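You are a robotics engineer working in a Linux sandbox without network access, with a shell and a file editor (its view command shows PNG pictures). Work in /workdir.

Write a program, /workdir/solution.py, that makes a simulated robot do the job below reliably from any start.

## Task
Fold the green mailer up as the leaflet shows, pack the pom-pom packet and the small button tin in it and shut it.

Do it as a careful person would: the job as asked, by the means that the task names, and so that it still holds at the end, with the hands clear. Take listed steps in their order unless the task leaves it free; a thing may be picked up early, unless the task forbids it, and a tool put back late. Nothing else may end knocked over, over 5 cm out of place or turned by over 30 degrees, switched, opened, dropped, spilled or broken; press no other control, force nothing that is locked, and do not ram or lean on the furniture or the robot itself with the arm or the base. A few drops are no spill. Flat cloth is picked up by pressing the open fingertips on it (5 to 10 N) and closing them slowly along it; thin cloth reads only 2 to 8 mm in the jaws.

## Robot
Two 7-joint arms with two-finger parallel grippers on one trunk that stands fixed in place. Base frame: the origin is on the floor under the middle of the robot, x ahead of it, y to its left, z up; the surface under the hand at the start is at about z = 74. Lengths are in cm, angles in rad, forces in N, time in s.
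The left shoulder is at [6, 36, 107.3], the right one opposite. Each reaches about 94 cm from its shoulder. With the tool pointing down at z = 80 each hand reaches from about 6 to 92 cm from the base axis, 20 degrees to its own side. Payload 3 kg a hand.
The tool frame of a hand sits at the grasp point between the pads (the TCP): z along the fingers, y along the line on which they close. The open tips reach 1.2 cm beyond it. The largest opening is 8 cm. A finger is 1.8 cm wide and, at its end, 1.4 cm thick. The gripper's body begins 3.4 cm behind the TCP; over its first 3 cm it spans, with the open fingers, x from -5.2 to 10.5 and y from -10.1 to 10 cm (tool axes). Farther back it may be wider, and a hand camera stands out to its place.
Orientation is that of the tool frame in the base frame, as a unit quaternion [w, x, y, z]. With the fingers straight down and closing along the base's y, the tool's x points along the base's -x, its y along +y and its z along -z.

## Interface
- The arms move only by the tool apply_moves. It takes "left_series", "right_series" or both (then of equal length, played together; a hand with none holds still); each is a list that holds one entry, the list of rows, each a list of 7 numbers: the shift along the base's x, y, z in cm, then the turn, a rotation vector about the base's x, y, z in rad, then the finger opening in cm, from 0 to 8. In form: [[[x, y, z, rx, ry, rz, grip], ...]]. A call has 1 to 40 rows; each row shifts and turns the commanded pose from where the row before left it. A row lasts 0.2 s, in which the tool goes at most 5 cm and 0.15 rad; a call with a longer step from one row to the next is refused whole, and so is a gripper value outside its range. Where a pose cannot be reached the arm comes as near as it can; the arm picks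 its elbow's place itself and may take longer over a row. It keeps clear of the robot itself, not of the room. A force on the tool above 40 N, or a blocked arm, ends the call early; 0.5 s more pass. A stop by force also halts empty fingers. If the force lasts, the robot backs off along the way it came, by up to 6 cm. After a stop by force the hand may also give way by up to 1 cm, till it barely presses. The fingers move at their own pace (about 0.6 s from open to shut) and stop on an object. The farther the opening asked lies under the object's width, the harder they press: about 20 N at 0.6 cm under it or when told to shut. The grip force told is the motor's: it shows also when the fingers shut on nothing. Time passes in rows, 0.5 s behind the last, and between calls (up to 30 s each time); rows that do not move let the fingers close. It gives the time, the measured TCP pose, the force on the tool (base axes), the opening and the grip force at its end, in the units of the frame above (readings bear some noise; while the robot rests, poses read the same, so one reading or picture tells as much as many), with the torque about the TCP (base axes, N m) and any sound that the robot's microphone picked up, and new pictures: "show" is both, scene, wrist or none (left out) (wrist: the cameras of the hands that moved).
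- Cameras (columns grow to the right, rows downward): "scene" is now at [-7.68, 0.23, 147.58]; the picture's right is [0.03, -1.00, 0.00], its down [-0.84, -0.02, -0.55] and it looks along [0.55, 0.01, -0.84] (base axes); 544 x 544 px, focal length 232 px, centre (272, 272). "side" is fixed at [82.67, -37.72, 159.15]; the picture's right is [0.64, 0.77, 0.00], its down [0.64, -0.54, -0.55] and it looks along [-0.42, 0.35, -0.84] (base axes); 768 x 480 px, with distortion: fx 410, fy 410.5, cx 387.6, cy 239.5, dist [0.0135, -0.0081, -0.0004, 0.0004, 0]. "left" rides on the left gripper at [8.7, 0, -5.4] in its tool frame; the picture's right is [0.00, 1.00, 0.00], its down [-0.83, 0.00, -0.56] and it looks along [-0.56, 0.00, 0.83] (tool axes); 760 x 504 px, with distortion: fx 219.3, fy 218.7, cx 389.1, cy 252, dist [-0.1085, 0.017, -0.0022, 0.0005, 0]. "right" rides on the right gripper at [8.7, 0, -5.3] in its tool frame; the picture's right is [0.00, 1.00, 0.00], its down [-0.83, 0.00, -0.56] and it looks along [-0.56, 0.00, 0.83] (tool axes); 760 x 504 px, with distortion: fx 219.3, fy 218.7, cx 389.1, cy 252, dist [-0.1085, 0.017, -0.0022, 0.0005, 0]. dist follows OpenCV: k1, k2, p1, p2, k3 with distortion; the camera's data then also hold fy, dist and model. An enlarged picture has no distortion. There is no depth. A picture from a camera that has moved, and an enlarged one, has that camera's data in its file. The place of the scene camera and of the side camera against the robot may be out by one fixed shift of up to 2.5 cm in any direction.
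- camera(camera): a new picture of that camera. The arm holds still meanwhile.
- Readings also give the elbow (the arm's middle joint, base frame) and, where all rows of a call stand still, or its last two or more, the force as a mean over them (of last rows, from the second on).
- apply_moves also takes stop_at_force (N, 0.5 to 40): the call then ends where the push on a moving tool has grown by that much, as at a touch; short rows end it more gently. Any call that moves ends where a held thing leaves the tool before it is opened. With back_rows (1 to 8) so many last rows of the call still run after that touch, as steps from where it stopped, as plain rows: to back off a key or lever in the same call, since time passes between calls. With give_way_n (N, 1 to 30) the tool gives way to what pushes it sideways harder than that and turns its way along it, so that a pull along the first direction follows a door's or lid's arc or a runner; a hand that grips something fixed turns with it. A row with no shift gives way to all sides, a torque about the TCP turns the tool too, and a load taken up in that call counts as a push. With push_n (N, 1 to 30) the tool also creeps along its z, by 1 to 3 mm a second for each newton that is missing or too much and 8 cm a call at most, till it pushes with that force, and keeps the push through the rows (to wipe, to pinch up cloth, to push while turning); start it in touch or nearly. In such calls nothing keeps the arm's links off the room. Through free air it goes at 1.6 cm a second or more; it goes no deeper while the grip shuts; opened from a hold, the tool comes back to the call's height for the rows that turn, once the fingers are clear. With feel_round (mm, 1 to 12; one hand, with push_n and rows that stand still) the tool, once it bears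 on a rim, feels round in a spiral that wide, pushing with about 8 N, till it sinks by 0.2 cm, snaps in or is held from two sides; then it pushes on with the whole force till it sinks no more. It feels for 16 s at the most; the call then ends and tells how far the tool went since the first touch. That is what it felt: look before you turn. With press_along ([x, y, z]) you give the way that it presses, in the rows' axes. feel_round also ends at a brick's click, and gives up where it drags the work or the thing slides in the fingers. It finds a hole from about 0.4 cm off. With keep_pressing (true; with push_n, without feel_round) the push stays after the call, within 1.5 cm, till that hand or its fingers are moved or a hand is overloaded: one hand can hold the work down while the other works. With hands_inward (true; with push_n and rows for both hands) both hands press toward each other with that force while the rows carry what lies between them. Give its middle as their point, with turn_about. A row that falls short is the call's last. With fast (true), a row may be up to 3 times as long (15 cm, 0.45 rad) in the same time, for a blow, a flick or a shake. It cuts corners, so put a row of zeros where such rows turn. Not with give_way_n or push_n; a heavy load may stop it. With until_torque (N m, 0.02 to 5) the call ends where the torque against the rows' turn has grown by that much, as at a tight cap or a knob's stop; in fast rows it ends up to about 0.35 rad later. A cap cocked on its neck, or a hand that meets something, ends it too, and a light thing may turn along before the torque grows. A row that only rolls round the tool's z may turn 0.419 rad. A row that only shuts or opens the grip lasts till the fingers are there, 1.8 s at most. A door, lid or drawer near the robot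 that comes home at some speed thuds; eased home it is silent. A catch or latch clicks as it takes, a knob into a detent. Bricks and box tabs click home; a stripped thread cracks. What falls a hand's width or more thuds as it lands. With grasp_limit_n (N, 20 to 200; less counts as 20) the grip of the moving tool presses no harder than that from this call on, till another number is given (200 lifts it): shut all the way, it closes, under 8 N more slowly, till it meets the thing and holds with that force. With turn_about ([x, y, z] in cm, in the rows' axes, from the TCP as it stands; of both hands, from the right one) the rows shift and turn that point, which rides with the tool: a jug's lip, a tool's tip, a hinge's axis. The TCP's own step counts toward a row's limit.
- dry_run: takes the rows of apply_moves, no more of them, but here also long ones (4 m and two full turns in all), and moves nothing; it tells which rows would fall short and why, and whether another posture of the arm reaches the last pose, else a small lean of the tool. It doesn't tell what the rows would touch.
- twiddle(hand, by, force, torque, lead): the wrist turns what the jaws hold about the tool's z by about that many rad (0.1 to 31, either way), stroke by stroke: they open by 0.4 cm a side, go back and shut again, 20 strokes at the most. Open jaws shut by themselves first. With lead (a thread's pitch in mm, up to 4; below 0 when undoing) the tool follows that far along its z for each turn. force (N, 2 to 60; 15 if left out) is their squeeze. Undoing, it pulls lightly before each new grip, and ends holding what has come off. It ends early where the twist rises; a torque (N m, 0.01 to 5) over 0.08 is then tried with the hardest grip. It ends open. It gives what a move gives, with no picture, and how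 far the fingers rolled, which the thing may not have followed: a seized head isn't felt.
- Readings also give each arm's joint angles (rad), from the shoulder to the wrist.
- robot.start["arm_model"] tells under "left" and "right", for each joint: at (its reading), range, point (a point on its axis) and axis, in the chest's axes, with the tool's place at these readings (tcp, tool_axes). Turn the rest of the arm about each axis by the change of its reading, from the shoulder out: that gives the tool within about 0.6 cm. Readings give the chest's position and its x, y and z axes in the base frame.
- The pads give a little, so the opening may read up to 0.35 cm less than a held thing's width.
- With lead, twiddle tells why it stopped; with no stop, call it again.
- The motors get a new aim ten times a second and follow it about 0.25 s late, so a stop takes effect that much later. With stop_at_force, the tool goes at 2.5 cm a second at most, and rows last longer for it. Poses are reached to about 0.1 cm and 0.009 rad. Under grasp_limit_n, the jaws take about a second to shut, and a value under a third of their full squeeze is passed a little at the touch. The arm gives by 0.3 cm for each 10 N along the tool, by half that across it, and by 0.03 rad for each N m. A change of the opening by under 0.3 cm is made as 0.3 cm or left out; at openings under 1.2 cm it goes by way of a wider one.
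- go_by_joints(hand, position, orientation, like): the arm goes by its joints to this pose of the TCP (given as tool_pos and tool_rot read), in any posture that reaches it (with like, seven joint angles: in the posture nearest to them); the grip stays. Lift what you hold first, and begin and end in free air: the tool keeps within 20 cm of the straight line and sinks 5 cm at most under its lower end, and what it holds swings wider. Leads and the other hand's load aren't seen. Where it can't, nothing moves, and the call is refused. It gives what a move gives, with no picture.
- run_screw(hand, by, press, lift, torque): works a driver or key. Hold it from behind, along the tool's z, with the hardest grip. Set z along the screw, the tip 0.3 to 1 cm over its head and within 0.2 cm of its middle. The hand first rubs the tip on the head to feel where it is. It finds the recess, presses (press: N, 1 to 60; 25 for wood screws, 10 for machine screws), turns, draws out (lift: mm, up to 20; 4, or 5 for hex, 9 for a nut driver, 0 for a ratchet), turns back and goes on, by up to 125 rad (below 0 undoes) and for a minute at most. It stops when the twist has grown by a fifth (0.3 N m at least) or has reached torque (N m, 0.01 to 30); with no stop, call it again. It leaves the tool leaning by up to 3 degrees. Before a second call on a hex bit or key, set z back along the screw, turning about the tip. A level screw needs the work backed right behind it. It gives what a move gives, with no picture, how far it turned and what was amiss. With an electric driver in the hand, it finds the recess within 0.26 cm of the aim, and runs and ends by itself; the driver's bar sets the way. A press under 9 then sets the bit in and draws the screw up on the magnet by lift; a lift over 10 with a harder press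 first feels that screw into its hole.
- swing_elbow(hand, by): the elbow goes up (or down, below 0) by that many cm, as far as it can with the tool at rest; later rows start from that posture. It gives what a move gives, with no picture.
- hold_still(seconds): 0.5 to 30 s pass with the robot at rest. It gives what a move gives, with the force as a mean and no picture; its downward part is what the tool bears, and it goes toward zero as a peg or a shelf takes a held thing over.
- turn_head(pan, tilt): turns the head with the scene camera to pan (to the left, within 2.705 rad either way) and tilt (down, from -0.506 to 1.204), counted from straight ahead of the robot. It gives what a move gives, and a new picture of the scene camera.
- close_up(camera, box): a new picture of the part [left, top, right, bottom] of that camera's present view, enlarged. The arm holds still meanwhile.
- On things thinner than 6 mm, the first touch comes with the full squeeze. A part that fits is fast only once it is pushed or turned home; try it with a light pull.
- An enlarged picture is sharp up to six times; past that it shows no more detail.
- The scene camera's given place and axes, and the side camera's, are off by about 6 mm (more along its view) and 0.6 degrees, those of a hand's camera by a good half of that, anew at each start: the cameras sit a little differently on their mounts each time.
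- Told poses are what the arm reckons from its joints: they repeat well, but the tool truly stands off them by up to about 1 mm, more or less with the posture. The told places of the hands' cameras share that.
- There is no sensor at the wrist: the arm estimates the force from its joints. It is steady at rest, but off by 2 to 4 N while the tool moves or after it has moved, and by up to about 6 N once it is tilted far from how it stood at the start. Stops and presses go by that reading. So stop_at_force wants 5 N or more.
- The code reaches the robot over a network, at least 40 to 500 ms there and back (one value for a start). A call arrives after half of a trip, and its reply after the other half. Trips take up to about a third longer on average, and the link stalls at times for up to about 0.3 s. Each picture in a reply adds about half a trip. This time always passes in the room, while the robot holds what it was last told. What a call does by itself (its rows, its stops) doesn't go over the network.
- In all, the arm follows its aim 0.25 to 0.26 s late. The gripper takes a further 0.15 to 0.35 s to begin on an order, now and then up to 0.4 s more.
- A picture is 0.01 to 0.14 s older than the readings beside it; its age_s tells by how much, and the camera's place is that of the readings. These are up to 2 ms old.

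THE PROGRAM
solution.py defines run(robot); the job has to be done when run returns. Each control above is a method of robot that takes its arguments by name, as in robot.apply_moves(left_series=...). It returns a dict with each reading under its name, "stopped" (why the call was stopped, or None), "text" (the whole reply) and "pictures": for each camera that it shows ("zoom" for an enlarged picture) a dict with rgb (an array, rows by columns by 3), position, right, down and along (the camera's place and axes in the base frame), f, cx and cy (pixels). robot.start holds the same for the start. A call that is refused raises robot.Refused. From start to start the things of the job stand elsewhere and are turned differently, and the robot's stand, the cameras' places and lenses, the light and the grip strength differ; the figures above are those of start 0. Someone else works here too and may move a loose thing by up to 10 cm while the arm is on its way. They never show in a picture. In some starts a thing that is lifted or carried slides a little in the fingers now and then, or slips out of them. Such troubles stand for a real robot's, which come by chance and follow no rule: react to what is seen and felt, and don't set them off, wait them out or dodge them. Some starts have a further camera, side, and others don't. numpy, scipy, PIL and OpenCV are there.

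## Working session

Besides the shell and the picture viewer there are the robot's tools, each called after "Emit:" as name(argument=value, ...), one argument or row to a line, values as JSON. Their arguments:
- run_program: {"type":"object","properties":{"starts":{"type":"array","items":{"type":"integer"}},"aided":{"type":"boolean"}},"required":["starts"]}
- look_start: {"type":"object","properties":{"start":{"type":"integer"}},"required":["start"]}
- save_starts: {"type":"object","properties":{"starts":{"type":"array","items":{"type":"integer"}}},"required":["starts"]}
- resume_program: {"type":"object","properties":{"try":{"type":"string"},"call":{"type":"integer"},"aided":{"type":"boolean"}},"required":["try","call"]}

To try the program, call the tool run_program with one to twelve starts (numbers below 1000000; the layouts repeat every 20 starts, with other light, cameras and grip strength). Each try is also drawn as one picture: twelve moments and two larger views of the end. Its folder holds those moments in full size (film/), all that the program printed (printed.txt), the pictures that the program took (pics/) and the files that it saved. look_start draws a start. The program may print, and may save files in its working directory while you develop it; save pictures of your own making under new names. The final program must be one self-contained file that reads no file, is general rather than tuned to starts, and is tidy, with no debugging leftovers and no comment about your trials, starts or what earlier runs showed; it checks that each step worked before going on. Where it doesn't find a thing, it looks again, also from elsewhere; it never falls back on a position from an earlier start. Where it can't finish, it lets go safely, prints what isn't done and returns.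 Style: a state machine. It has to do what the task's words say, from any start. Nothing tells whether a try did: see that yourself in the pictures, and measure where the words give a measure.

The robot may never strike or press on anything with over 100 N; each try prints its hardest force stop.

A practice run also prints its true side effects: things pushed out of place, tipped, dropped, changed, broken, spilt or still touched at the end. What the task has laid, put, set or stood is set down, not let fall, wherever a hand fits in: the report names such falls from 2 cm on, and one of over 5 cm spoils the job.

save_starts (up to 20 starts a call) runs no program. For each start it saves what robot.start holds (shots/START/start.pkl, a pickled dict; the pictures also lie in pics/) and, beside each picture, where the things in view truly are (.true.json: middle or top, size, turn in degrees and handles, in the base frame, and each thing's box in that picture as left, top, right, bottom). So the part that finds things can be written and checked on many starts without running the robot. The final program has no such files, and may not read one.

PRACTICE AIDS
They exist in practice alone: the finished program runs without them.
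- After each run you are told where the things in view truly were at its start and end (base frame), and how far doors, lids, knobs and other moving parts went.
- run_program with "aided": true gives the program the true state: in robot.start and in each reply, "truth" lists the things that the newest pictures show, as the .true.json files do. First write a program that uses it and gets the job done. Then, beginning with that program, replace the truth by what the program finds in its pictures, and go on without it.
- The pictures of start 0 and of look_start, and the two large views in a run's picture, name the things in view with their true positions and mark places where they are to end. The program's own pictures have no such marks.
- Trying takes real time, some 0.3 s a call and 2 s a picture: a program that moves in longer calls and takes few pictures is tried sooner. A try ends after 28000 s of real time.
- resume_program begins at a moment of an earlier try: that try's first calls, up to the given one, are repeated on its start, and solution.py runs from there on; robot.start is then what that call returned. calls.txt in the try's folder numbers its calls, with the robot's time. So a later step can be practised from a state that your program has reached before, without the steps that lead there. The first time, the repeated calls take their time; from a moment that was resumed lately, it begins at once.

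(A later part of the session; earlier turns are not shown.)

```bash
cd /workdir; ls; wc -l src/*.py; cat dev/build.sh; cat src/7_job.py
```

```text
__pycache__
dev
pics
runs
shots
solution.py
src
start0
  181 src/1_geometry.py
  305 src/2_vision.py
  158 src/3_arms.py
  260 src/4_strokes.py
  110 src/5_pushing.py
  152 src/6_cell.py
  387 src/7_job.py
 1553 total
#!/bin/bash
# dev/build.sh [final | RUN:STATE] ['python settings']
cd /workdir; cat src/[1-9]*.py > solution.py
if [ "$1" != final ]; then
  cat dev/harness.py >> solution.py
  if [ -n "$1" ] && [ "$1" != - ]; then f=$(ls runs/${1%:*}*/state_${1#*:}_*.txt | sort -V | head -1); echo "STATE='$(cat $f)'" >> solution.py; echo $f; fi
  echo "$2" >> solution.py
fi
python3 -m py_compile solution.py

# ---------------------------------------------------------------- the job

State = namedtuple("State", "name act folds back", defaults=({}, 0))  # the folds to check; how far a trouble sets back
TRIES = 4


class Job(Workplace):
    """The steps of the job. Each one takes the holds that it needs."""

    def __init__(self, robot):
        super().__init__(robot)
        self.things = []  # where the things to pack lie
        self.load = None  # the item in a hand, and the pose in which it was picked up
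        self.centred = False
        self.troubles = Counter()

    def states(self):
        walls = {"back": 80, "front": 84}
        states = [
            State("find the mailer", self.survey),
            State("make room for the blank", self.make_room),
            State("square the blank", self.square_blank, back=1),
            State("make room for the hands", self.make_room),
            State("raise the front wall", self.raise_front_wall, {"front": 84}, back=2),
            State("loosen the back wall", self.loosen_back_wall, {**walls, "back": 25}),
            State("raise the back wall", self.raise_back_wall, walls),
            State("bring the mailer within easy reach", self.centre_mailer, walls)]
        for side in (RIGHT, LEFT):
            for end, stroke in (("back", back_ear_stroke()), ("front", front_ear_stroke())):
                ear = f"{HAND[side]} {end} ear"
                states.append(State(f"turn in the {ear}", partial(self.fold, side, stroke, ON_SIDE), {**walls, ear: 88}))
        for side in (RIGHT, LEFT):
            outer = f"{HAND[side]} outer"
            states += [State(f"raise the {outer} wall", partial(self.raise_side, side), {"back": 80, outer: 44}),
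                       State(f"lock the {HAND[side]} inner wall", partial(self.lock_side, side), {outer: 90})]
        states += [State(f"pack the {item.name}", partial(self.pack, item)) for item in (PACKET, TIN)]
        for side in (RIGHT, LEFT):
            wing = f"{HAND[side]} wing"
            states.append(State(f"fold the {wing}", partial(self.fold, side, wing_stroke(), SIDE_PINCH), {"lid": 0, wing: 90}))
        return states + [State("fold the tuck flap", self.fold_flap, {"lid": -20}),
                         State("shut the lid", self.shut_lid, {"lid": 90, "flap": 90})]

    def stand_clear(self):
        """After a trouble, put down or let go of everything, the working hand first."""
        for side in sorted(HAND, key=lambda side: self.holds[side] is not None):
            for step in (self.put_back, self.let_go, self.back_out, self.rest):
                try:
                    self.arms.take_stock(side)
                    step(side)
                except Trouble as trouble:
                    print(f"While standing clear: {trouble}")

    def recover(self, creases):
        """Find the mailer as a trouble has left it, and bring it back if it is out of easy reach."""
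        self.look(*creases)
        astray = self.mailer.off(Frame(self.work_x(), 0, self.table.z, 0)) > 5
        if self.centred and astray and self.mailer.folds.get("lid", 0) < 10:
            self.centre_mailer()

    # ---- finding things

    def survey(self):
        """Find the blank and the table, and learn from them how the cameras sit."""
        anew = self.troubles["find the mailer"]
        self.arms.move_both({side: [Pose(vec(48, (32 + 2 * anew) * side, self.table.z + 30), DOWN, 8)] for side in HAND})
        reply = self.robot.turn_head(pan=0.0, tilt=0.97 - 0.04 * anew)
        self.scene = self.balanced("scene", reply["pictures"]["scene"])
        blank = match_coarsely(View(self.scene), Mailer(50, 0, self.table.z, 0), range(-180, 180, 5))
        middle, pictures = Frame(*blank.world(CENTRE), 0), []
        side = LEFT if middle.y > 0 else RIGHT
        for camera, slant, reach in ((180, 0, 6), (90, 18, -2), (0, 0, 7)):
            place = turn((0, 0, 1), camera) @ vec(reach - anew, 0, 26 + anew)
            self.arms.move(side, middle.pose(side, Pose(place, lean(camera - 180, slant, camera), None)), speed=4)
            pictures.append(self.view(HAND[side]).picture)
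        self.rest(side)
        sight = match_coarsely(View(pictures[1]), blank, blank.yaw + np.arange(-6, 7, 3))
        blank, self.mounts[HAND[side]], share = fit_edges(pictures, sight, loose_mount=HAND_MOUNT)
        if share < 0.75:
            raise Trouble("the hand's camera doesn't see a flat blank")
        self.mounts["scene"] = None
        view = self.zoom(blank.world(CENTRE), 34)
        seen = match_coarsely(view, blank, blank.yaw + np.arange(-3, 4, 3))
        shift = np.r_[view.axes @ vec(blank.x - seen.x, blank.y - seen.y, 0), 0, 0, 0]
        _, self.mounts["scene"], share = fit_edges([view.picture], blank, (), shift, HEAD_MOUNT, move=False)
        edge = find_table_edge(View(pictures[-1], self.mounts[HAND[side]]), blank)
        if share < 0.75 or np.linalg.norm(self.mounts["scene"][:3]) > 5.5 or edge is None:
            raise Trouble("the cameras don't agree")
        self.mailer = blank
        self.table = Table(self.table.z, edge, find_far_limit(View(self.scene, self.mounts["scene"]), blank, edge))

    def find_on_table(self, item):
        """Where the item lies on the table, by the head's camera or else by a hand's."""
        for y, reach in ((20 * item.side, 40), (0, 75)):
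            view = self.zoom(vec(self.table.edge + 22, y, self.table.z), reach)
            place = find_item(view, item, self.table.z, self.table.edge)
            if place:
                return place
        for side in (item.side, -item.side):
            self.rest(side)
            self.arms.move(side, Pose(vec(self.table.edge + 16, 24 * side, self.table.z + 28), DOWN, 8))
            place = find_item(self.view(HAND[side]), item, self.table.z, self.table.edge)
            self.rest(side)
            if place:
                return place
        raise Trouble(f"the {item.name} isn't seen")

    def find_in_box(self, item):
        """Where the item lies flat on the mailer's floor, by its hand's camera; or None."""
        clear, over = (self.mailer.pose(LEFT, Pose(vec(x, item.spot[1], 27), DOWN, None)) for x in (-4, 2))
        self.arms.move(item.side, clear, over)
        place = find_item(self.view(HAND[item.side]), item, self.table.z + CARD, self.table.edge)
        self.arms.move(item.side, clear)
        self.rest(item.side)
        if place is None:
            return None
        rim = self.mailer.local(place.world(np.c_[item.outline, np.zeros(len(item.outline))]))
        return place if (abs(rim[:, :2]) < (WALL_X + 0.5, SIDE_Y)).all() else None

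    # ---- moving the things to pack

    def pick(self, item, place, slant):
        """Grasp the item with the hand leaning toward the robot by an angle, and lift it a little."""
        side = item.side
        place = replace(place, yaw=(place.yaw + 95) % 180 - 95 if item is PACKET else 0)
        self.rest(side, item.width + 2.6)
        for height in (13, 5, 5, 5):
            aimed_at = place
            self.arms.move(side, *(place.pose(LEFT, item_grasp(0, 0, z, slant)) for z in (13, height)), speed=4)
            place = find_item(self.view(HAND[side]), item, place.z, self.table.edge, near=place)
            if place is None:
                raise Trouble(f"the {item.name} isn't under the hand")
            place = replace(place, yaw=aimed_at.yaw + (wrap(2 * (place.yaw - aimed_at.yaw)) / 2 if item is PACKET else 0))
            if height < 13 and place.off(aimed_at) < 1.2:
                break
        grasp = place.pose(LEFT, item_grasp(0, 0, GRASP_HEIGHT, slant))
        self.arms.move(side, grasp.shifted(z=2.1))
        if self.arms.move(side, grasp, speed=0.4, stop_at_force=8):
            raise Trouble(f"a finger came down on the {item.name}")
        self.arms.open(side, 0, grasp_limit_n=20)
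        self.load = item, grasp
        self.arms.move(side, self.arms.aim[side].shifted(z=0.8), speed=0.5)
        if abs(self.arms.read(side, "opening") - item.width) > 0.5:
            raise Trouble(f"the {item.name} isn't in the fingers")

    def set_down(self, item, pose):
        """Lower the item toward a pose till something bears it or the hand, and let go."""
        self.arms.move(item.side, pose, speed=0.2, stop_at_force=6)
        self.load = None
        self.arms.move(item.side, self.arms.pose(item.side).shifted(z=0.1).opened(item.width + 0.8))
        self.arms.wait(0.5)
        self.arms.move(item.side, self.arms.aim[item.side].shifted(-1, 0, 9), grasp_limit_n=200)

    def put_back(self, side):
        """If the hand still has an item, set it down where it was picked up."""
        if self.load and self.load[0].side == side:
            (item, grasp), now, self.load = self.load, self.arms.aim[side], None
            if self.arms.read(side, "opening") > item.width / 3:
                if np.linalg.norm(now.p - grasp.p) > 2:
                    self.arms.move(side, now.shifted(z=grasp.p[2] + 10 - now.p[2]), grasp.shifted(z=10), grasp.shifted(z=1))
                self.set_down(item, grasp)

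    def put_aside(self, item):
        """Move the item out of the way of the card and of the hands, if it isn't; gives where it lies."""
        def in_the_way(x, y):
            return abs(y) < 32.5 or x < (self.work_x() + 4.5 if abs(y) < 38 else 47)

        card = flat(np.vstack([RIMS[name][0] @ R.T + t for name, (R, t) in self.mailer.placements().items()]))
        place, y = self.find_on_table(item), 33.5 * item.side
        free = [x for x in np.arange(self.table.edge + 7, min(self.table.far - 8, 70))
                if not in_the_way(x, y) and abs(card - complex(x, y)).min() > 7]
        x = min(free, key=lambda x: abs(x - place.x), default=None)
        if in_the_way(place.x, place.y) and free and np.hypot(x - place.x, y - place.y) > 1.5:
            spot = Frame(x, y, self.table.z, 55 if item is PACKET else 0)
            self.pick(item, place, -18)
            put = spot.pose(LEFT, item_grasp(0, 0, GRASP_HEIGHT, -18))
            self.arms.move(item.side, put.shifted(z=0.8), speed=1.5, spin=0.1)
            self.set_down(item, put)
            self.rest(item.side)
            place = self.find_on_table(item)
        return place

    def make_room(self):
        self.things = [complex(place.x, place.y) for place in map(self.put_aside, (PACKET, TIN))]

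    def fetch(self, item):
        """Pick the item up. If it lies close to the box, the box has to make way first."""
        side, place = item.side, self.find_on_table(item)
        x, y, _ = self.mailer.local((place.x, place.y, 0))
        if abs(x) < WALL_X + 1 and abs(y) < SIDE_Y + 1:
            raise Trouble(f"the {item.name} lies askew in the mailer")
        if abs(y) < 21:
            self.drag(-side, self.work_x(), side * np.clip(side * place.y - 24, -15, 0))
            self.let_go(-side)
            place = self.put_aside(item)
            self.centre_mailer()
        self.pick(item, place, GRASP_SLANT)

    def pack(self, item):
        side, (x, y) = item.side, item.spot
        self.let_go_all()
        self.look()
        if self.troubles[f"pack the {item.name}"] and self.find_in_box(item):
            return
        self.fetch(item)
        self.arms.move(side, self.arms.aim[side].shifted(z=9))
        self.arms.move(side, *(self.mailer.pose(LEFT, item_grasp(*point)) for point in ((-1, 28 * side, 11), (0, y, 10))))
        held = find_item(self.view(HAND[side]), item, self.table.z + 10 - GRASP_HEIGHT, self.table.edge)
        if held is None:
            raise Trouble(f"the {item.name} isn't seen in the fingers")
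        x -= np.clip(self.mailer.local((held.x, held.y, 0))[0], -1.5, 1.5)
        self.arms.move(side, *(self.mailer.pose(LEFT, item_grasp(x, y, z)) for z in (9, 3.4)), speed=1)
        self.set_down(item, self.mailer.pose(LEFT, item_grasp(x, y, 1.5)))
        if self.find_in_box(item) is None:
            raise Trouble(f"the {item.name} doesn't lie in the mailer")

    # ---- folding

    def square_blank(self):
        planner = PushPlanner(self.table, self.things, caution=2 * (self.troubles["square the blank"] % 2))
        self.look()
        for _ in range(24):
            if planner.distance(flat(self.mailer.world(CENTRE)), np.exp(1j * np.radians(self.mailer.yaw))) < 0.8:
                return
            push = planner.plan(self.mailer)
            if push is None:
                break
            self.push(push)
        raise Trouble("the blank can't be pushed to the table's edge")

    def push(self, push):
        side = LEFT if np.mean(push.track, 0)[1] > 0 else RIGHT
        R = lean(0, 0, side * ((side * push.normal + 60) % 180 + 30))
        track = [tip_at((x, y, self.table.z), R, 0) for x, y in push.track]
        self.rest(side, 0)
        self.arms.move(side, track[0].shifted(z=14), track[0].shifted(z=3.5), speed=4)
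        if self.arms.move(side, track[0].shifted(z=0.7), speed=0.5, stop_at_force=10):
            raise Trouble("something lies under the finger")
        self.arms.hover(side, 0.13)
        height = self.arms.aim[side].p[2] - track[0].p[2]
        self.arms.move(side, *(pose.shifted(z=height) for pose in track[1:]), speed=0.5, stop_at_force=9)
        away = -0.8 * vec(*cos_sin(push.normal), 0)
        self.arms.move(side, self.arms.aim[side].shifted(*away).shifted(z=0.4), speed=0.5)
        self.arms.move(side, self.arms.aim[side].shifted(z=12), speed=4)
        self.rest(side)
        self.look(expected=push.result)

    def raise_front_wall(self):
        like, (approach, *legs) = front_wall_stroke()
        self.play(RIGHT, Stroke(like, [approach]))
        self.hold(LEFT, ON_BASE)
        self.play(RIGHT, Stroke(None, legs))
        self.let_go(LEFT)
        self.rest(RIGHT)

    def loosen_back_wall(self):
        """Lift the base against the back wall, so that the lid stands off the table afterward."""
        self.drag(RIGHT, max(min(self.table.far - 32, 49), self.table.edge + 6.5), 0)
        self.hold(RIGHT, LEVER)
        self.hold(LEFT, ON_BACK)
        self.move(RIGHT, *map(lever_pose, range(0, 66, 5)), speed=1)
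        self.arms.wait(5)
        self.move(RIGHT, *map(lever_pose, range(60, 34, -5)), speed=1)
        self.let_go(LEFT)
        self.move(RIGHT, *map(lever_pose, range(30, -1, -5)), speed=1)

    def raise_back_wall(self):
        self.hold(LEFT, ON_SIDE)
        self.let_go(RIGHT)
        self.look("back")
        self.fold(RIGHT, back_wall_stroke(np.clip(self.mailer.folds["back"], 15, 50)), ON_SIDE)

    def work_x(self):
        """Where the base has to be for the arms to get at all its sides."""
        return max(min(self.table.far - 17, 52), self.table.edge + 9)

    def centre_mailer(self):
        self.let_go(LEFT)
        self.drag(RIGHT, self.work_x(), 0)
        self.let_go(RIGHT)
        self.centred = True

    def fold(self, side, stroke, hold):
        """Play a stroke with one hand while the other holds the mailer."""
        self.let_go(side)
        self.hold(-side, hold)
        self.play(side, stroke)
        self.rest(side)

    def raise_side(self, side):
        """Lift the mailer by its front wall, hook a fingertip under the side and swing it up."""
        self.let_go(side)
        self.hold(-side, FRONT_PINCH)
        if side == RIGHT:
            self.play(side, back_wall_nudge())
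        grasp, put = self.arms.aim[-side], partial(self.mailer.pose, side)
        self.play(side, Stroke((0, 25, 20, 135, 75, 40, -55), [Leg([side_hook(-4.2, 24.5, 6)])]))
        self.arms.move_both({side: [put(side_hook(-4.2, 24, 1.15))], -side: [grasp.shifted(z=3 if side == RIGHT else 2.2)]}, 1)
        self.move(side, side_hook(-4.2, 21.6, 1.15), speed=0.4)
        self.arms.move_both({side: [put(side_hook(-4.2, 21.4, 1.3)), put(side_arc(15))],
                             -side: [grasp.shifted(z=0.3), grasp.shifted(z=-0.2)]}, 0.4)
        self.play(side, Stroke(None, [Leg([*map(side_arc, range(20, 91, 5))], 0.8, dwell=4),
                                      Leg([*map(side_arc, range(85, 44, -10)), side_arc(45).shifted(0, 1, 5)], 1.5)]))
        self.rest(side)

    def lock_side(self, side):
        """Roll the inner panel in, squeeze its tabs over their slots and press them in till both click."""
        outer, top, inner = (f"{HAND[side]} {part}" for part in ("outer", "top", "inner"))
        if self.mailer.folds[outer] < 80:
            self.arms.clicks = 0
        self.hold(-side, FRONT_PINCH)
        self.play(side, gathering_stroke() if top in self.mailer.folds else roll_stroke())
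        self.mailer = self.mailer.folded({top: 55, inner: 62})
        self.arms.open(-side, 1.3)
        for _ in range(10):
            self.play(side, squeeze_stroke(self.arms.read(side, "opening")))
            if self.arms.read(side, "opening") < 1:
                self.play(side, seating_stroke())
            if self.arms.clicks >= 2:
                break
        else:
            raise Trouble("the tabs didn't click")
        self.mailer = self.mailer.folded({top: 85, inner: 95, "front": 88, "back": 88})
        self.play(side, Stroke(None, [Leg([side_jaws(9.2, 4, 3)], 0.3), Leg([side_jaws(9.2, 13, 3).shifted(-1)])]))
        self.rest(side)
        self.let_go(-side)

    def fold_flap(self):
        """The head sees the folded flap edge on, so the fingers tell whether it came along."""
        like, legs = flap_stroke(self.mailer.folds["lid"] + self.mailer.folds["back"] - 90)
        self.hold(RIGHT, SIDE_PINCH)
        self.play(LEFT, Stroke(like, legs[:-2]))
        self.check_pinch(LEFT, CARD)
        self.play(LEFT, Stroke(None, legs[-2:]))
        self.rest(LEFT)
        self.mailer = self.mailer.folded({"flap": 60})

    def press_lid(self):
        """Press the lid's front end down. The height at which it bears the fingertips tells whether it is home."""
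        high, low, under = (tip_at((-3.7, 0, z), DOWN, 0) for z in (15, 9, 5.6))
        self.rest(LEFT, 0)
        self.move(LEFT, high, low)
        borne = self.move(LEFT, under, speed=0.15, stop_at_force=12)
        height = self.arms.pose(LEFT).p[2] - tip_at((0, 0, self.table.z), DOWN).p[2]
        self.move(LEFT, high)
        self.rest(LEFT)
        if not borne or height > WALL_TOP + 0.1:
            raise Trouble("the lid doesn't go home")

    def shut_lid(self):
        """Close the lid, and look from the side whether it stays down with the hands off."""
        self.fold(LEFT, closing_stroke(), ON_RIM)
        self.let_go(RIGHT)
        self.press_lid()
        self.play(RIGHT, Stroke(ON_SIDE.like, [Leg([Pose(vec(0, 11, 14), ON_SIDE.pose.R, 8)])]))
        view = self.view("right")
        seen, _ = fit_mailer(view, self.mailer.folded({"lid": 90, "flap": 90}), ["lid"])
        seen, _, share = fit_edges([view.picture], seen, ["lid"], view.mount, HAND_MOUNT)
        self.rest(RIGHT)
        self.mailer = self.mailer.folded(seen.folds)
        if share < 0.55 or seen.folds["lid"] + seen.folds["back"] < 171:
            raise Trouble("the lid hasn't stayed shut")


def run(robot):
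    job = Job(robot)
    states, now, unsure = job.states(), 0, None
    while now < len(states):
        state = states[now]
        try:
            if unsure is not None and job.mailer:
                job.recover(unsure)
            unsure = None
            state.act()
            if state.folds:
                job.check_folds(state.folds)
            now += 1
        except Trouble as trouble:
            print(f"Trying to {state.name}: {trouble}")
            job.stand_clear()
            job.troubles[state.name] += 1
            if job.troubles[state.name] == TRIES:
                print("Not done:", "; ".join(left.name for left in states[now:]))
                return
            now -= state.back
            unsure = {**states[now].folds, **state.folds}
    print("The mailer is folded, packed and shut.")
```

```bash
cd /workdir; cat src/1_geometry.py src/3_arms.py
```

```text
"""Fold the green mailer, pack the pom-pom packet and the button tin in it, and shut it.

Lengths are in cm and angles in degrees. The mailer's own frame has its origin under the middle
of the base, x toward the lid and y to the left. Strokes are written in that frame for the left
hand (side +1) and are mirrored for the right one (side -1).
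"""
from collections import Counter, namedtuple
from contextlib import suppress
from dataclasses import dataclass, field, replace
from functools import partial

import cv2
import numpy as np
from scipy.optimize import least_squares, minimize
from scipy.spatial.transform import Rotation

LEFT, RIGHT = 1, -1
HAND = {LEFT: "left", RIGHT: "right"}


class Trouble(Exception):
    """A step did not go as it should."""


class Dropped(Trouble):
    """What a hand held has left it."""


# ---------------------------------------------------------------- geometry

def vec(*values):
    return np.array(values, float)


def cos_sin(angle):
    return np.cos(np.radians(angle)), np.sin(np.radians(angle))


def wrap(angle):
    return (angle + 180) % 360 - 180


def turn(axis, angle):
    return Rotation.from_rotvec(vec(*axis) * np.radians(angle)).as_matrix()


def rotvec(matrix):
    return Rotation.from_matrix(matrix).as_rotvec()


def lean(toward, by, camera):
    """A hand whose top leans toward one azimuth, with its camera standing toward another."""
    c, s = cos_sin(toward)
    return turn((-s, c, 0), by) @ turn((0, 0, 1), camera) @ np.diag([1.0, -1.0, -1.0])


class Pose(namedtuple("Pose", "p R grip")):
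    """The TCP's place, the tool's axes and the opening (None keeps it)."""

    def shifted(self, x=0.0, y=0.0, z=0.0):
        return self._replace(p=self.p + vec(x, y, z))

    def opened(self, grip):
        return self._replace(grip=grip)


def tip_at(point, R, grip=None, tip=(0, 0, 1.2)):
    """The pose that puts a point of the fingers, given in tool axes, at a place."""
    return Pose(vec(*point) - R @ vec(*tip), R, grip)


@dataclass(frozen=True)
class Frame:
    """A place and a heading on the table."""
    x: float
    y: float
    z: float
    yaw: float

    @property
    def R(self):
        return turn((0, 0, 1), self.yaw)

    def world(self, points):
        return np.asarray(points, float) @ self.R.T + vec(self.x, self.y, self.z)

    def local(self, points):
        return (np.asarray(points, float) - vec(self.x, self.y, self.z)) @ self.R

    def pose(self, side, pose):
        """A left-hand pose in this frame, as the hand on that side takes it."""
        mirror = np.diag([1.0, side, 1.0])
        return Pose(self.world(mirror @ pose.p), self.R @ mirror @ pose.R @ mirror, pose.grip)

    def off(self, other):
        """How far the two frames are apart, at a hand's width from their origins."""
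        return np.hypot(self.x - other.x, self.y - other.y) + 0.2 * abs(wrap(self.yaw - other.yaw))


# ---------------------------------------------------------------- the mailer's card

CARD = 0.3
WALL_X, WALL_TOP, SIDE_Y = 5.65, 6.6, 9.32
CENTRE = vec(5, 0, 0)  # of the flat blank's weight
LID_HINGE, LID_LENGTH = vec(5.8, 0, 6.45), 10.97
Panel = namedtuple("Panel", "parent hinge outward corners")


def cut_panels():
    """The blank: each panel with its parent, its hinge and its outline as it lies flat."""
    def both(half):
        return half + [(x, -y) for x, y in reversed(half)]

    notch = [(-11.87 + 1.1 * c, 1.1 * s) for c, s in map(cos_sin, (15, 45, 70, 90))]
    corner = map(cos_sin, (0, 22, 45, 68, 90))
    ear = [(11.7, 8.99), (11.55, 11.85), (10.1, 14.25), (6.45, 14.25), (6.0, 13.9), (5.95, 8.99)]
    wing = [(22.4, 8.2), (20.5, 13.65), (17.0, 13.65), (16.1, 13.1), (14.4, 11.9), (13.4, 10.9),
            (12.8, 10.0), (12.35, 8.9), (12.3, 8.2)]
    panels = {
        "base": (None, (0, 0), (1, 0), both([(-5.65, 9.32), (5.65, 9.32)])),
        "front": ("base", (-5.65, 0), (-1, 0), both(notch + [(-11.87, 9.05), (-5.65, 9.05)])),
        "back": ("base", (5.65, 0), (1, 0), both([(5.65, 9.05), (11.95, 9.05)])),
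        "lid": ("back", (11.95, 0), (1, 0), both([(11.95, 8.3), (22.92, 8.3)])),
        "flap": ("lid", (22.92, 0), (1, 0), both([(22.92, 7.8)] + [(26.2 + 2.42 * s, 5.38 + 2.42 * c) for c, s in corner])),
    }
    for s, name in HAND.items():
        for part, parent, y, corners in (
                ("front ear", "front", 8.99, [(-x, y) for x, y in ear]),
                ("back ear", "back", 8.99, ear),
                ("wing", "lid", 8.2, wing),
                ("outer", "base", 9.32, [(-5.85, 9.32), (-5.85, 15.63), (5.85, 15.63), (5.85, 9.32)]),
                ("top", name + " outer", 15.63, [(-5.4, 15.63), (-5.4, 16.31), (5.4, 16.31), (5.4, 15.63)]),
                ("inner", name + " top", 16.31, [(-5.4, 16.31), (-5.1, 22.5), (5.1, 22.5), (5.4, 16.31)])):
            panels[f"{name} {part}"] = (parent, (0, s * y), (0, s), [(a, s * b) for a, b in corners])
    return {name: Panel(parent, vec(*hinge, 0), vec(*outward, 0), np.array([(x, y, 0.0) for x, y in corners]))
            for name, (parent, hinge, outward, corners) in panels.items()}


def along_rim(corners, step=0.5):
    """Points round an outline, each with the outward normal of its edge."""
    ahead = np.roll(corners, -1, 0)
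    sense = np.sign(np.cross(corners, ahead)[:, 2].sum())
    points, normals = [], []
    for a, b in zip(corners, ahead):
        length = np.linalg.norm(b - a)
        count = int(length / step) + 1
        points += [a + (b - a) * (i + 0.5) / count for i in range(count)]
        normals += [np.cross(b - a, vec(0, 0, sense)) / length] * count
    return np.array(points), np.array(normals)


PANELS = cut_panels()
RIMS = {name: along_rim(panel.corners) for name, panel in PANELS.items()}


@dataclass(frozen=True)
class Mailer(Frame):
    """Where the mailer is and how far each of its creases is folded."""
    folds: dict = field(default_factory=dict)

    def folded(self, folds):
        return replace(self, folds={**self.folds, **folds})

    def placements(self):
        """For each panel, the turn and shift that take it from the flat blank to where it is."""
        placed = {"base": (self.R, vec(self.x, self.y, self.z + CARD / 2))}
        for name, (parent, hinge, outward, _) in PANELS.items():
            if parent and self.folds.get(name):
                R, t = placed[parent]
                fold = turn((outward[1], -outward[0], 0), self.folds[name])
                placed[name] = R @ fold, t + R @ (hinge - fold @ hinge)
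            elif parent:
                placed[name] = placed[parent]
        return placed

    def faces(self, eye):
        """The same, for the face of each panel that is seen from a point."""
        return {name: (R, t + R[:, 2] * np.sign(R[:, 2] @ (eye - t)) * CARD / 2)
                for name, (R, t) in self.placements().items()}



# ---------------------------------------------------------------- the arms

class Arms:
    """Moves the hands through poses and keeps the latest readings."""

    def __init__(self, robot):
        self.robot, self.reading = robot, robot.start
        self.model = robot.start["arm_model"]
        self.aim = {side: self.pose(side) for side in HAND}
        self.clicks = 0

    def call(self, control, **arguments):
        try:
            self.reading = getattr(self.robot, control)(**arguments)
        except self.robot.Refused as refusal:
            raise Trouble(f"the robot refused a move: {refusal}") from None
        self.clicks += sum(line.count("click") for line in self.reading["text"].splitlines() if line.startswith("heard"))

    def read(self, side, name):
        return np.asarray(self.reading[f"{HAND[side]}_{name}"], float)

    def pose(self, side):
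        R = Rotation.from_quat(np.roll(self.read(side, "tool_rot"), -1)).as_matrix()
        return Pose(self.read(side, "tool_pos"), R, float(np.clip(self.read(side, "opening"), 0, 8)))

    def force(self, side):
        return self.read(side, "contact_force")

    def take_stock(self, side):
        self.aim[side] = self.pose(side).opened(self.aim[side].grip)

    def wait(self, seconds):
        self.call("hold_still", seconds=seconds)

    def rows_through(self, paths, speed, spin):
        """Cut the paths into rows; gives for each hand the rows and the poses that they reach."""
        rows, poses = {side: [] for side in paths}, {side: [self.aim[side]] for side in paths}
        for goals in zip(*paths.values()):
            legs = {side: (poses[side][-1], goal) for side, goal in zip(paths, goals)}
            steps = {side: np.r_[b.p - a.p, rotvec(b.R @ a.R.T)] for side, (a, b) in legs.items()}
            count = max(max(np.linalg.norm(d[:3]) / speed, np.linalg.norm(d[3:]) / spin) for d in steps.values())
            count = max(1, int(np.ceil(count - 1e-6)))
            for side, (a, b) in legs.items():
                grip, step = float(a.grip if b.grip is None else b.grip), steps[side] / count
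                rows[side] += [[*map(float, step), grip]] * count
                poses[side] += [Pose(a.p + step[:3] * i, Rotation.from_rotvec(step[3:] * i).as_matrix() @ a.R, grip)
                                for i in range(1, count + 1)]
        return rows, poses

    def move_both(self, paths, speed=3.0, spin=0.14, **options):
        """Play paths of equal length, at most so many cm and rad a row. True if a touch ended them."""
        rows, poses = self.rows_through(paths, speed, spin)
        for first in range(0, len(next(iter(rows.values()))), 40):
            series = {f"{HAND[side]}_series": [rows[side][first:first + 40]] for side in paths}
            self.call("apply_moves", **series, **options)
            for side in paths:
                self.aim[side] = poses[side][:first + 41][-1]
            stop = self.reading["stopped"]
            if stop:
                for side in HAND if "limit" in stop else paths:
                    self.take_stock(side)
                if "left the tool" in stop:
                    raise Dropped(stop)
                if "stop_at_force" in options:
                    return True
                raise Trouble(stop)
            for side in paths:
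                if f"{HAND[side]} hand out of reach" in self.reading["text"]:
                    wanted = self.aim[side]
                    self.take_stock(side)
                    if np.linalg.norm(self.aim[side].p - wanted.p) > 1.5:
                        raise Trouble(f"the {HAND[side]} hand can't reach")
        if any(abs(self.read(side, "opening") - self.aim[side].grip) > 0.3 and self.read(side, "grip_force") < 10
               for side in paths):
            self.wait(0.7)
        return False

    def move(self, side, *path, **options):
        return self.move_both({side: path}, **options)

    def work_to(self, side, pose, **options):
        """Move on to a pose, though card that slides between the fingers is told as a loss."""
        for _ in range(8):
            with suppress(Dropped):
                return self.move(side, pose, **options)
        return self.move(side, pose, **options)

    def open(self, side, grip, **options):
        self.work_to(side, self.aim[side].opened(grip), **options)

    def forward(self, side, joints):
        """The tool's place and axes in the chest's frame, and their derivatives by the joints."""
        model = self.model[HAND[side]]
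        R, t, points, axes = np.eye(3), np.zeros(3), [], []
        for point, axis, change in zip(np.array(model["point"]), np.array(model["axis"]), joints - model["at"]):
            points.append(R @ point + t)
            axes.append(R @ axis)
            link = Rotation.from_rotvec(axis * change).as_matrix()
            R, t = R @ link, t + R @ (point - link @ point)
        p = R @ model["tcp"] + t
        return p, R @ np.transpose(model["tool_axes"]), np.r_[np.cross(axes, p - points).T, np.transpose(axes) * 30]

    def posture(self, side, pose, like):
        """Joint angles near the given ones that reach a pose; the shoulder stays if it can."""
        chest = np.array(self.reading["chest axes"])
        p, R = chest @ (pose.p - self.reading["chest position"]), chest @ pose.R
        low, high = np.transpose(self.model[HAND[side]]["range"])
        joints = np.radians(vec(*like))
        for step in range(120):
            at, axes, slopes = self.forward(side, joints)
            miss = np.r_[p - at, rotvec(R @ axes.T) * 30]
            if np.linalg.norm(miss) < 0.02:
                break
            slopes[:, 0] *= step >= 60
            change = slopes.T @ np.linalg.solve(slopes @ slopes.T + np.eye(6), miss * min(1, 6 / np.linalg.norm(miss)))
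            joints = np.clip(joints + change, low + 0.05, high - 0.05)
        return joints

    def swing(self, side, pose, like):
        """Go to a pose in free air by the joints, into a posture like the given one."""
        joints = self.posture(side, pose, like)
        for _ in range(3):
            self.call("go_by_joints", hand=HAND[side], position=pose.p.tolist(), like=joints.tolist(),
                      orientation=np.roll(Rotation.from_matrix(pose.R).as_quat(), 1).tolist())
            self.take_stock(side)
            if np.linalg.norm(self.aim[side].p - pose.p) < 0.5:
                return
        raise Trouble(f"the {HAND[side]} arm can't take its posture")

    def press(self, side, pose, newtons):
        """Come down on a pose that just touches, and bear on it with a steady force."""
        def sag(force):
            return pose.R @ (vec(0.02, 0.02, 0.032) * (force @ pose.R))

        self.move(side, pose.shifted(z=0.8), speed=1.5)
        self.wait(0.5)
        idle, wanted = self.force(side), vec(0, 0, newtons)
        self.move(side, pose, pose.shifted(*-0.75 * sag(wanted)), speed=0.2)
        for _ in range(4):
            missing = wanted - (self.force(side) - idle)
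            if abs(missing).max() < 2:
                break
            self.move(side, self.aim[side].shifted(*-0.8 * sag(missing)), speed=0.15)
        if self.force(side)[2] - idle[2] < newtons / 2:
            raise Trouble(f"the {HAND[side]} hand found nothing to bear on")

    def hover(self, side, gap):
        """Feel for the surface just under the hand, then hold the fingertips that far above it."""
        if not self.move(side, self.aim[side].shifted(z=-2), speed=0.05, stop_at_force=6):
            raise Trouble("no table under the hand")
        wanted = self.pose(side).p[2] + gap
        self.move(side, self.aim[side].shifted(z=gap + 0.3), speed=0.3)
        for _ in range(4):
            miss = wanted - self.pose(side).p[2]
            if abs(miss) < 0.03:
                break
            self.move(side, self.aim[side].shifted(z=0.85 * miss), speed=0.1)
```

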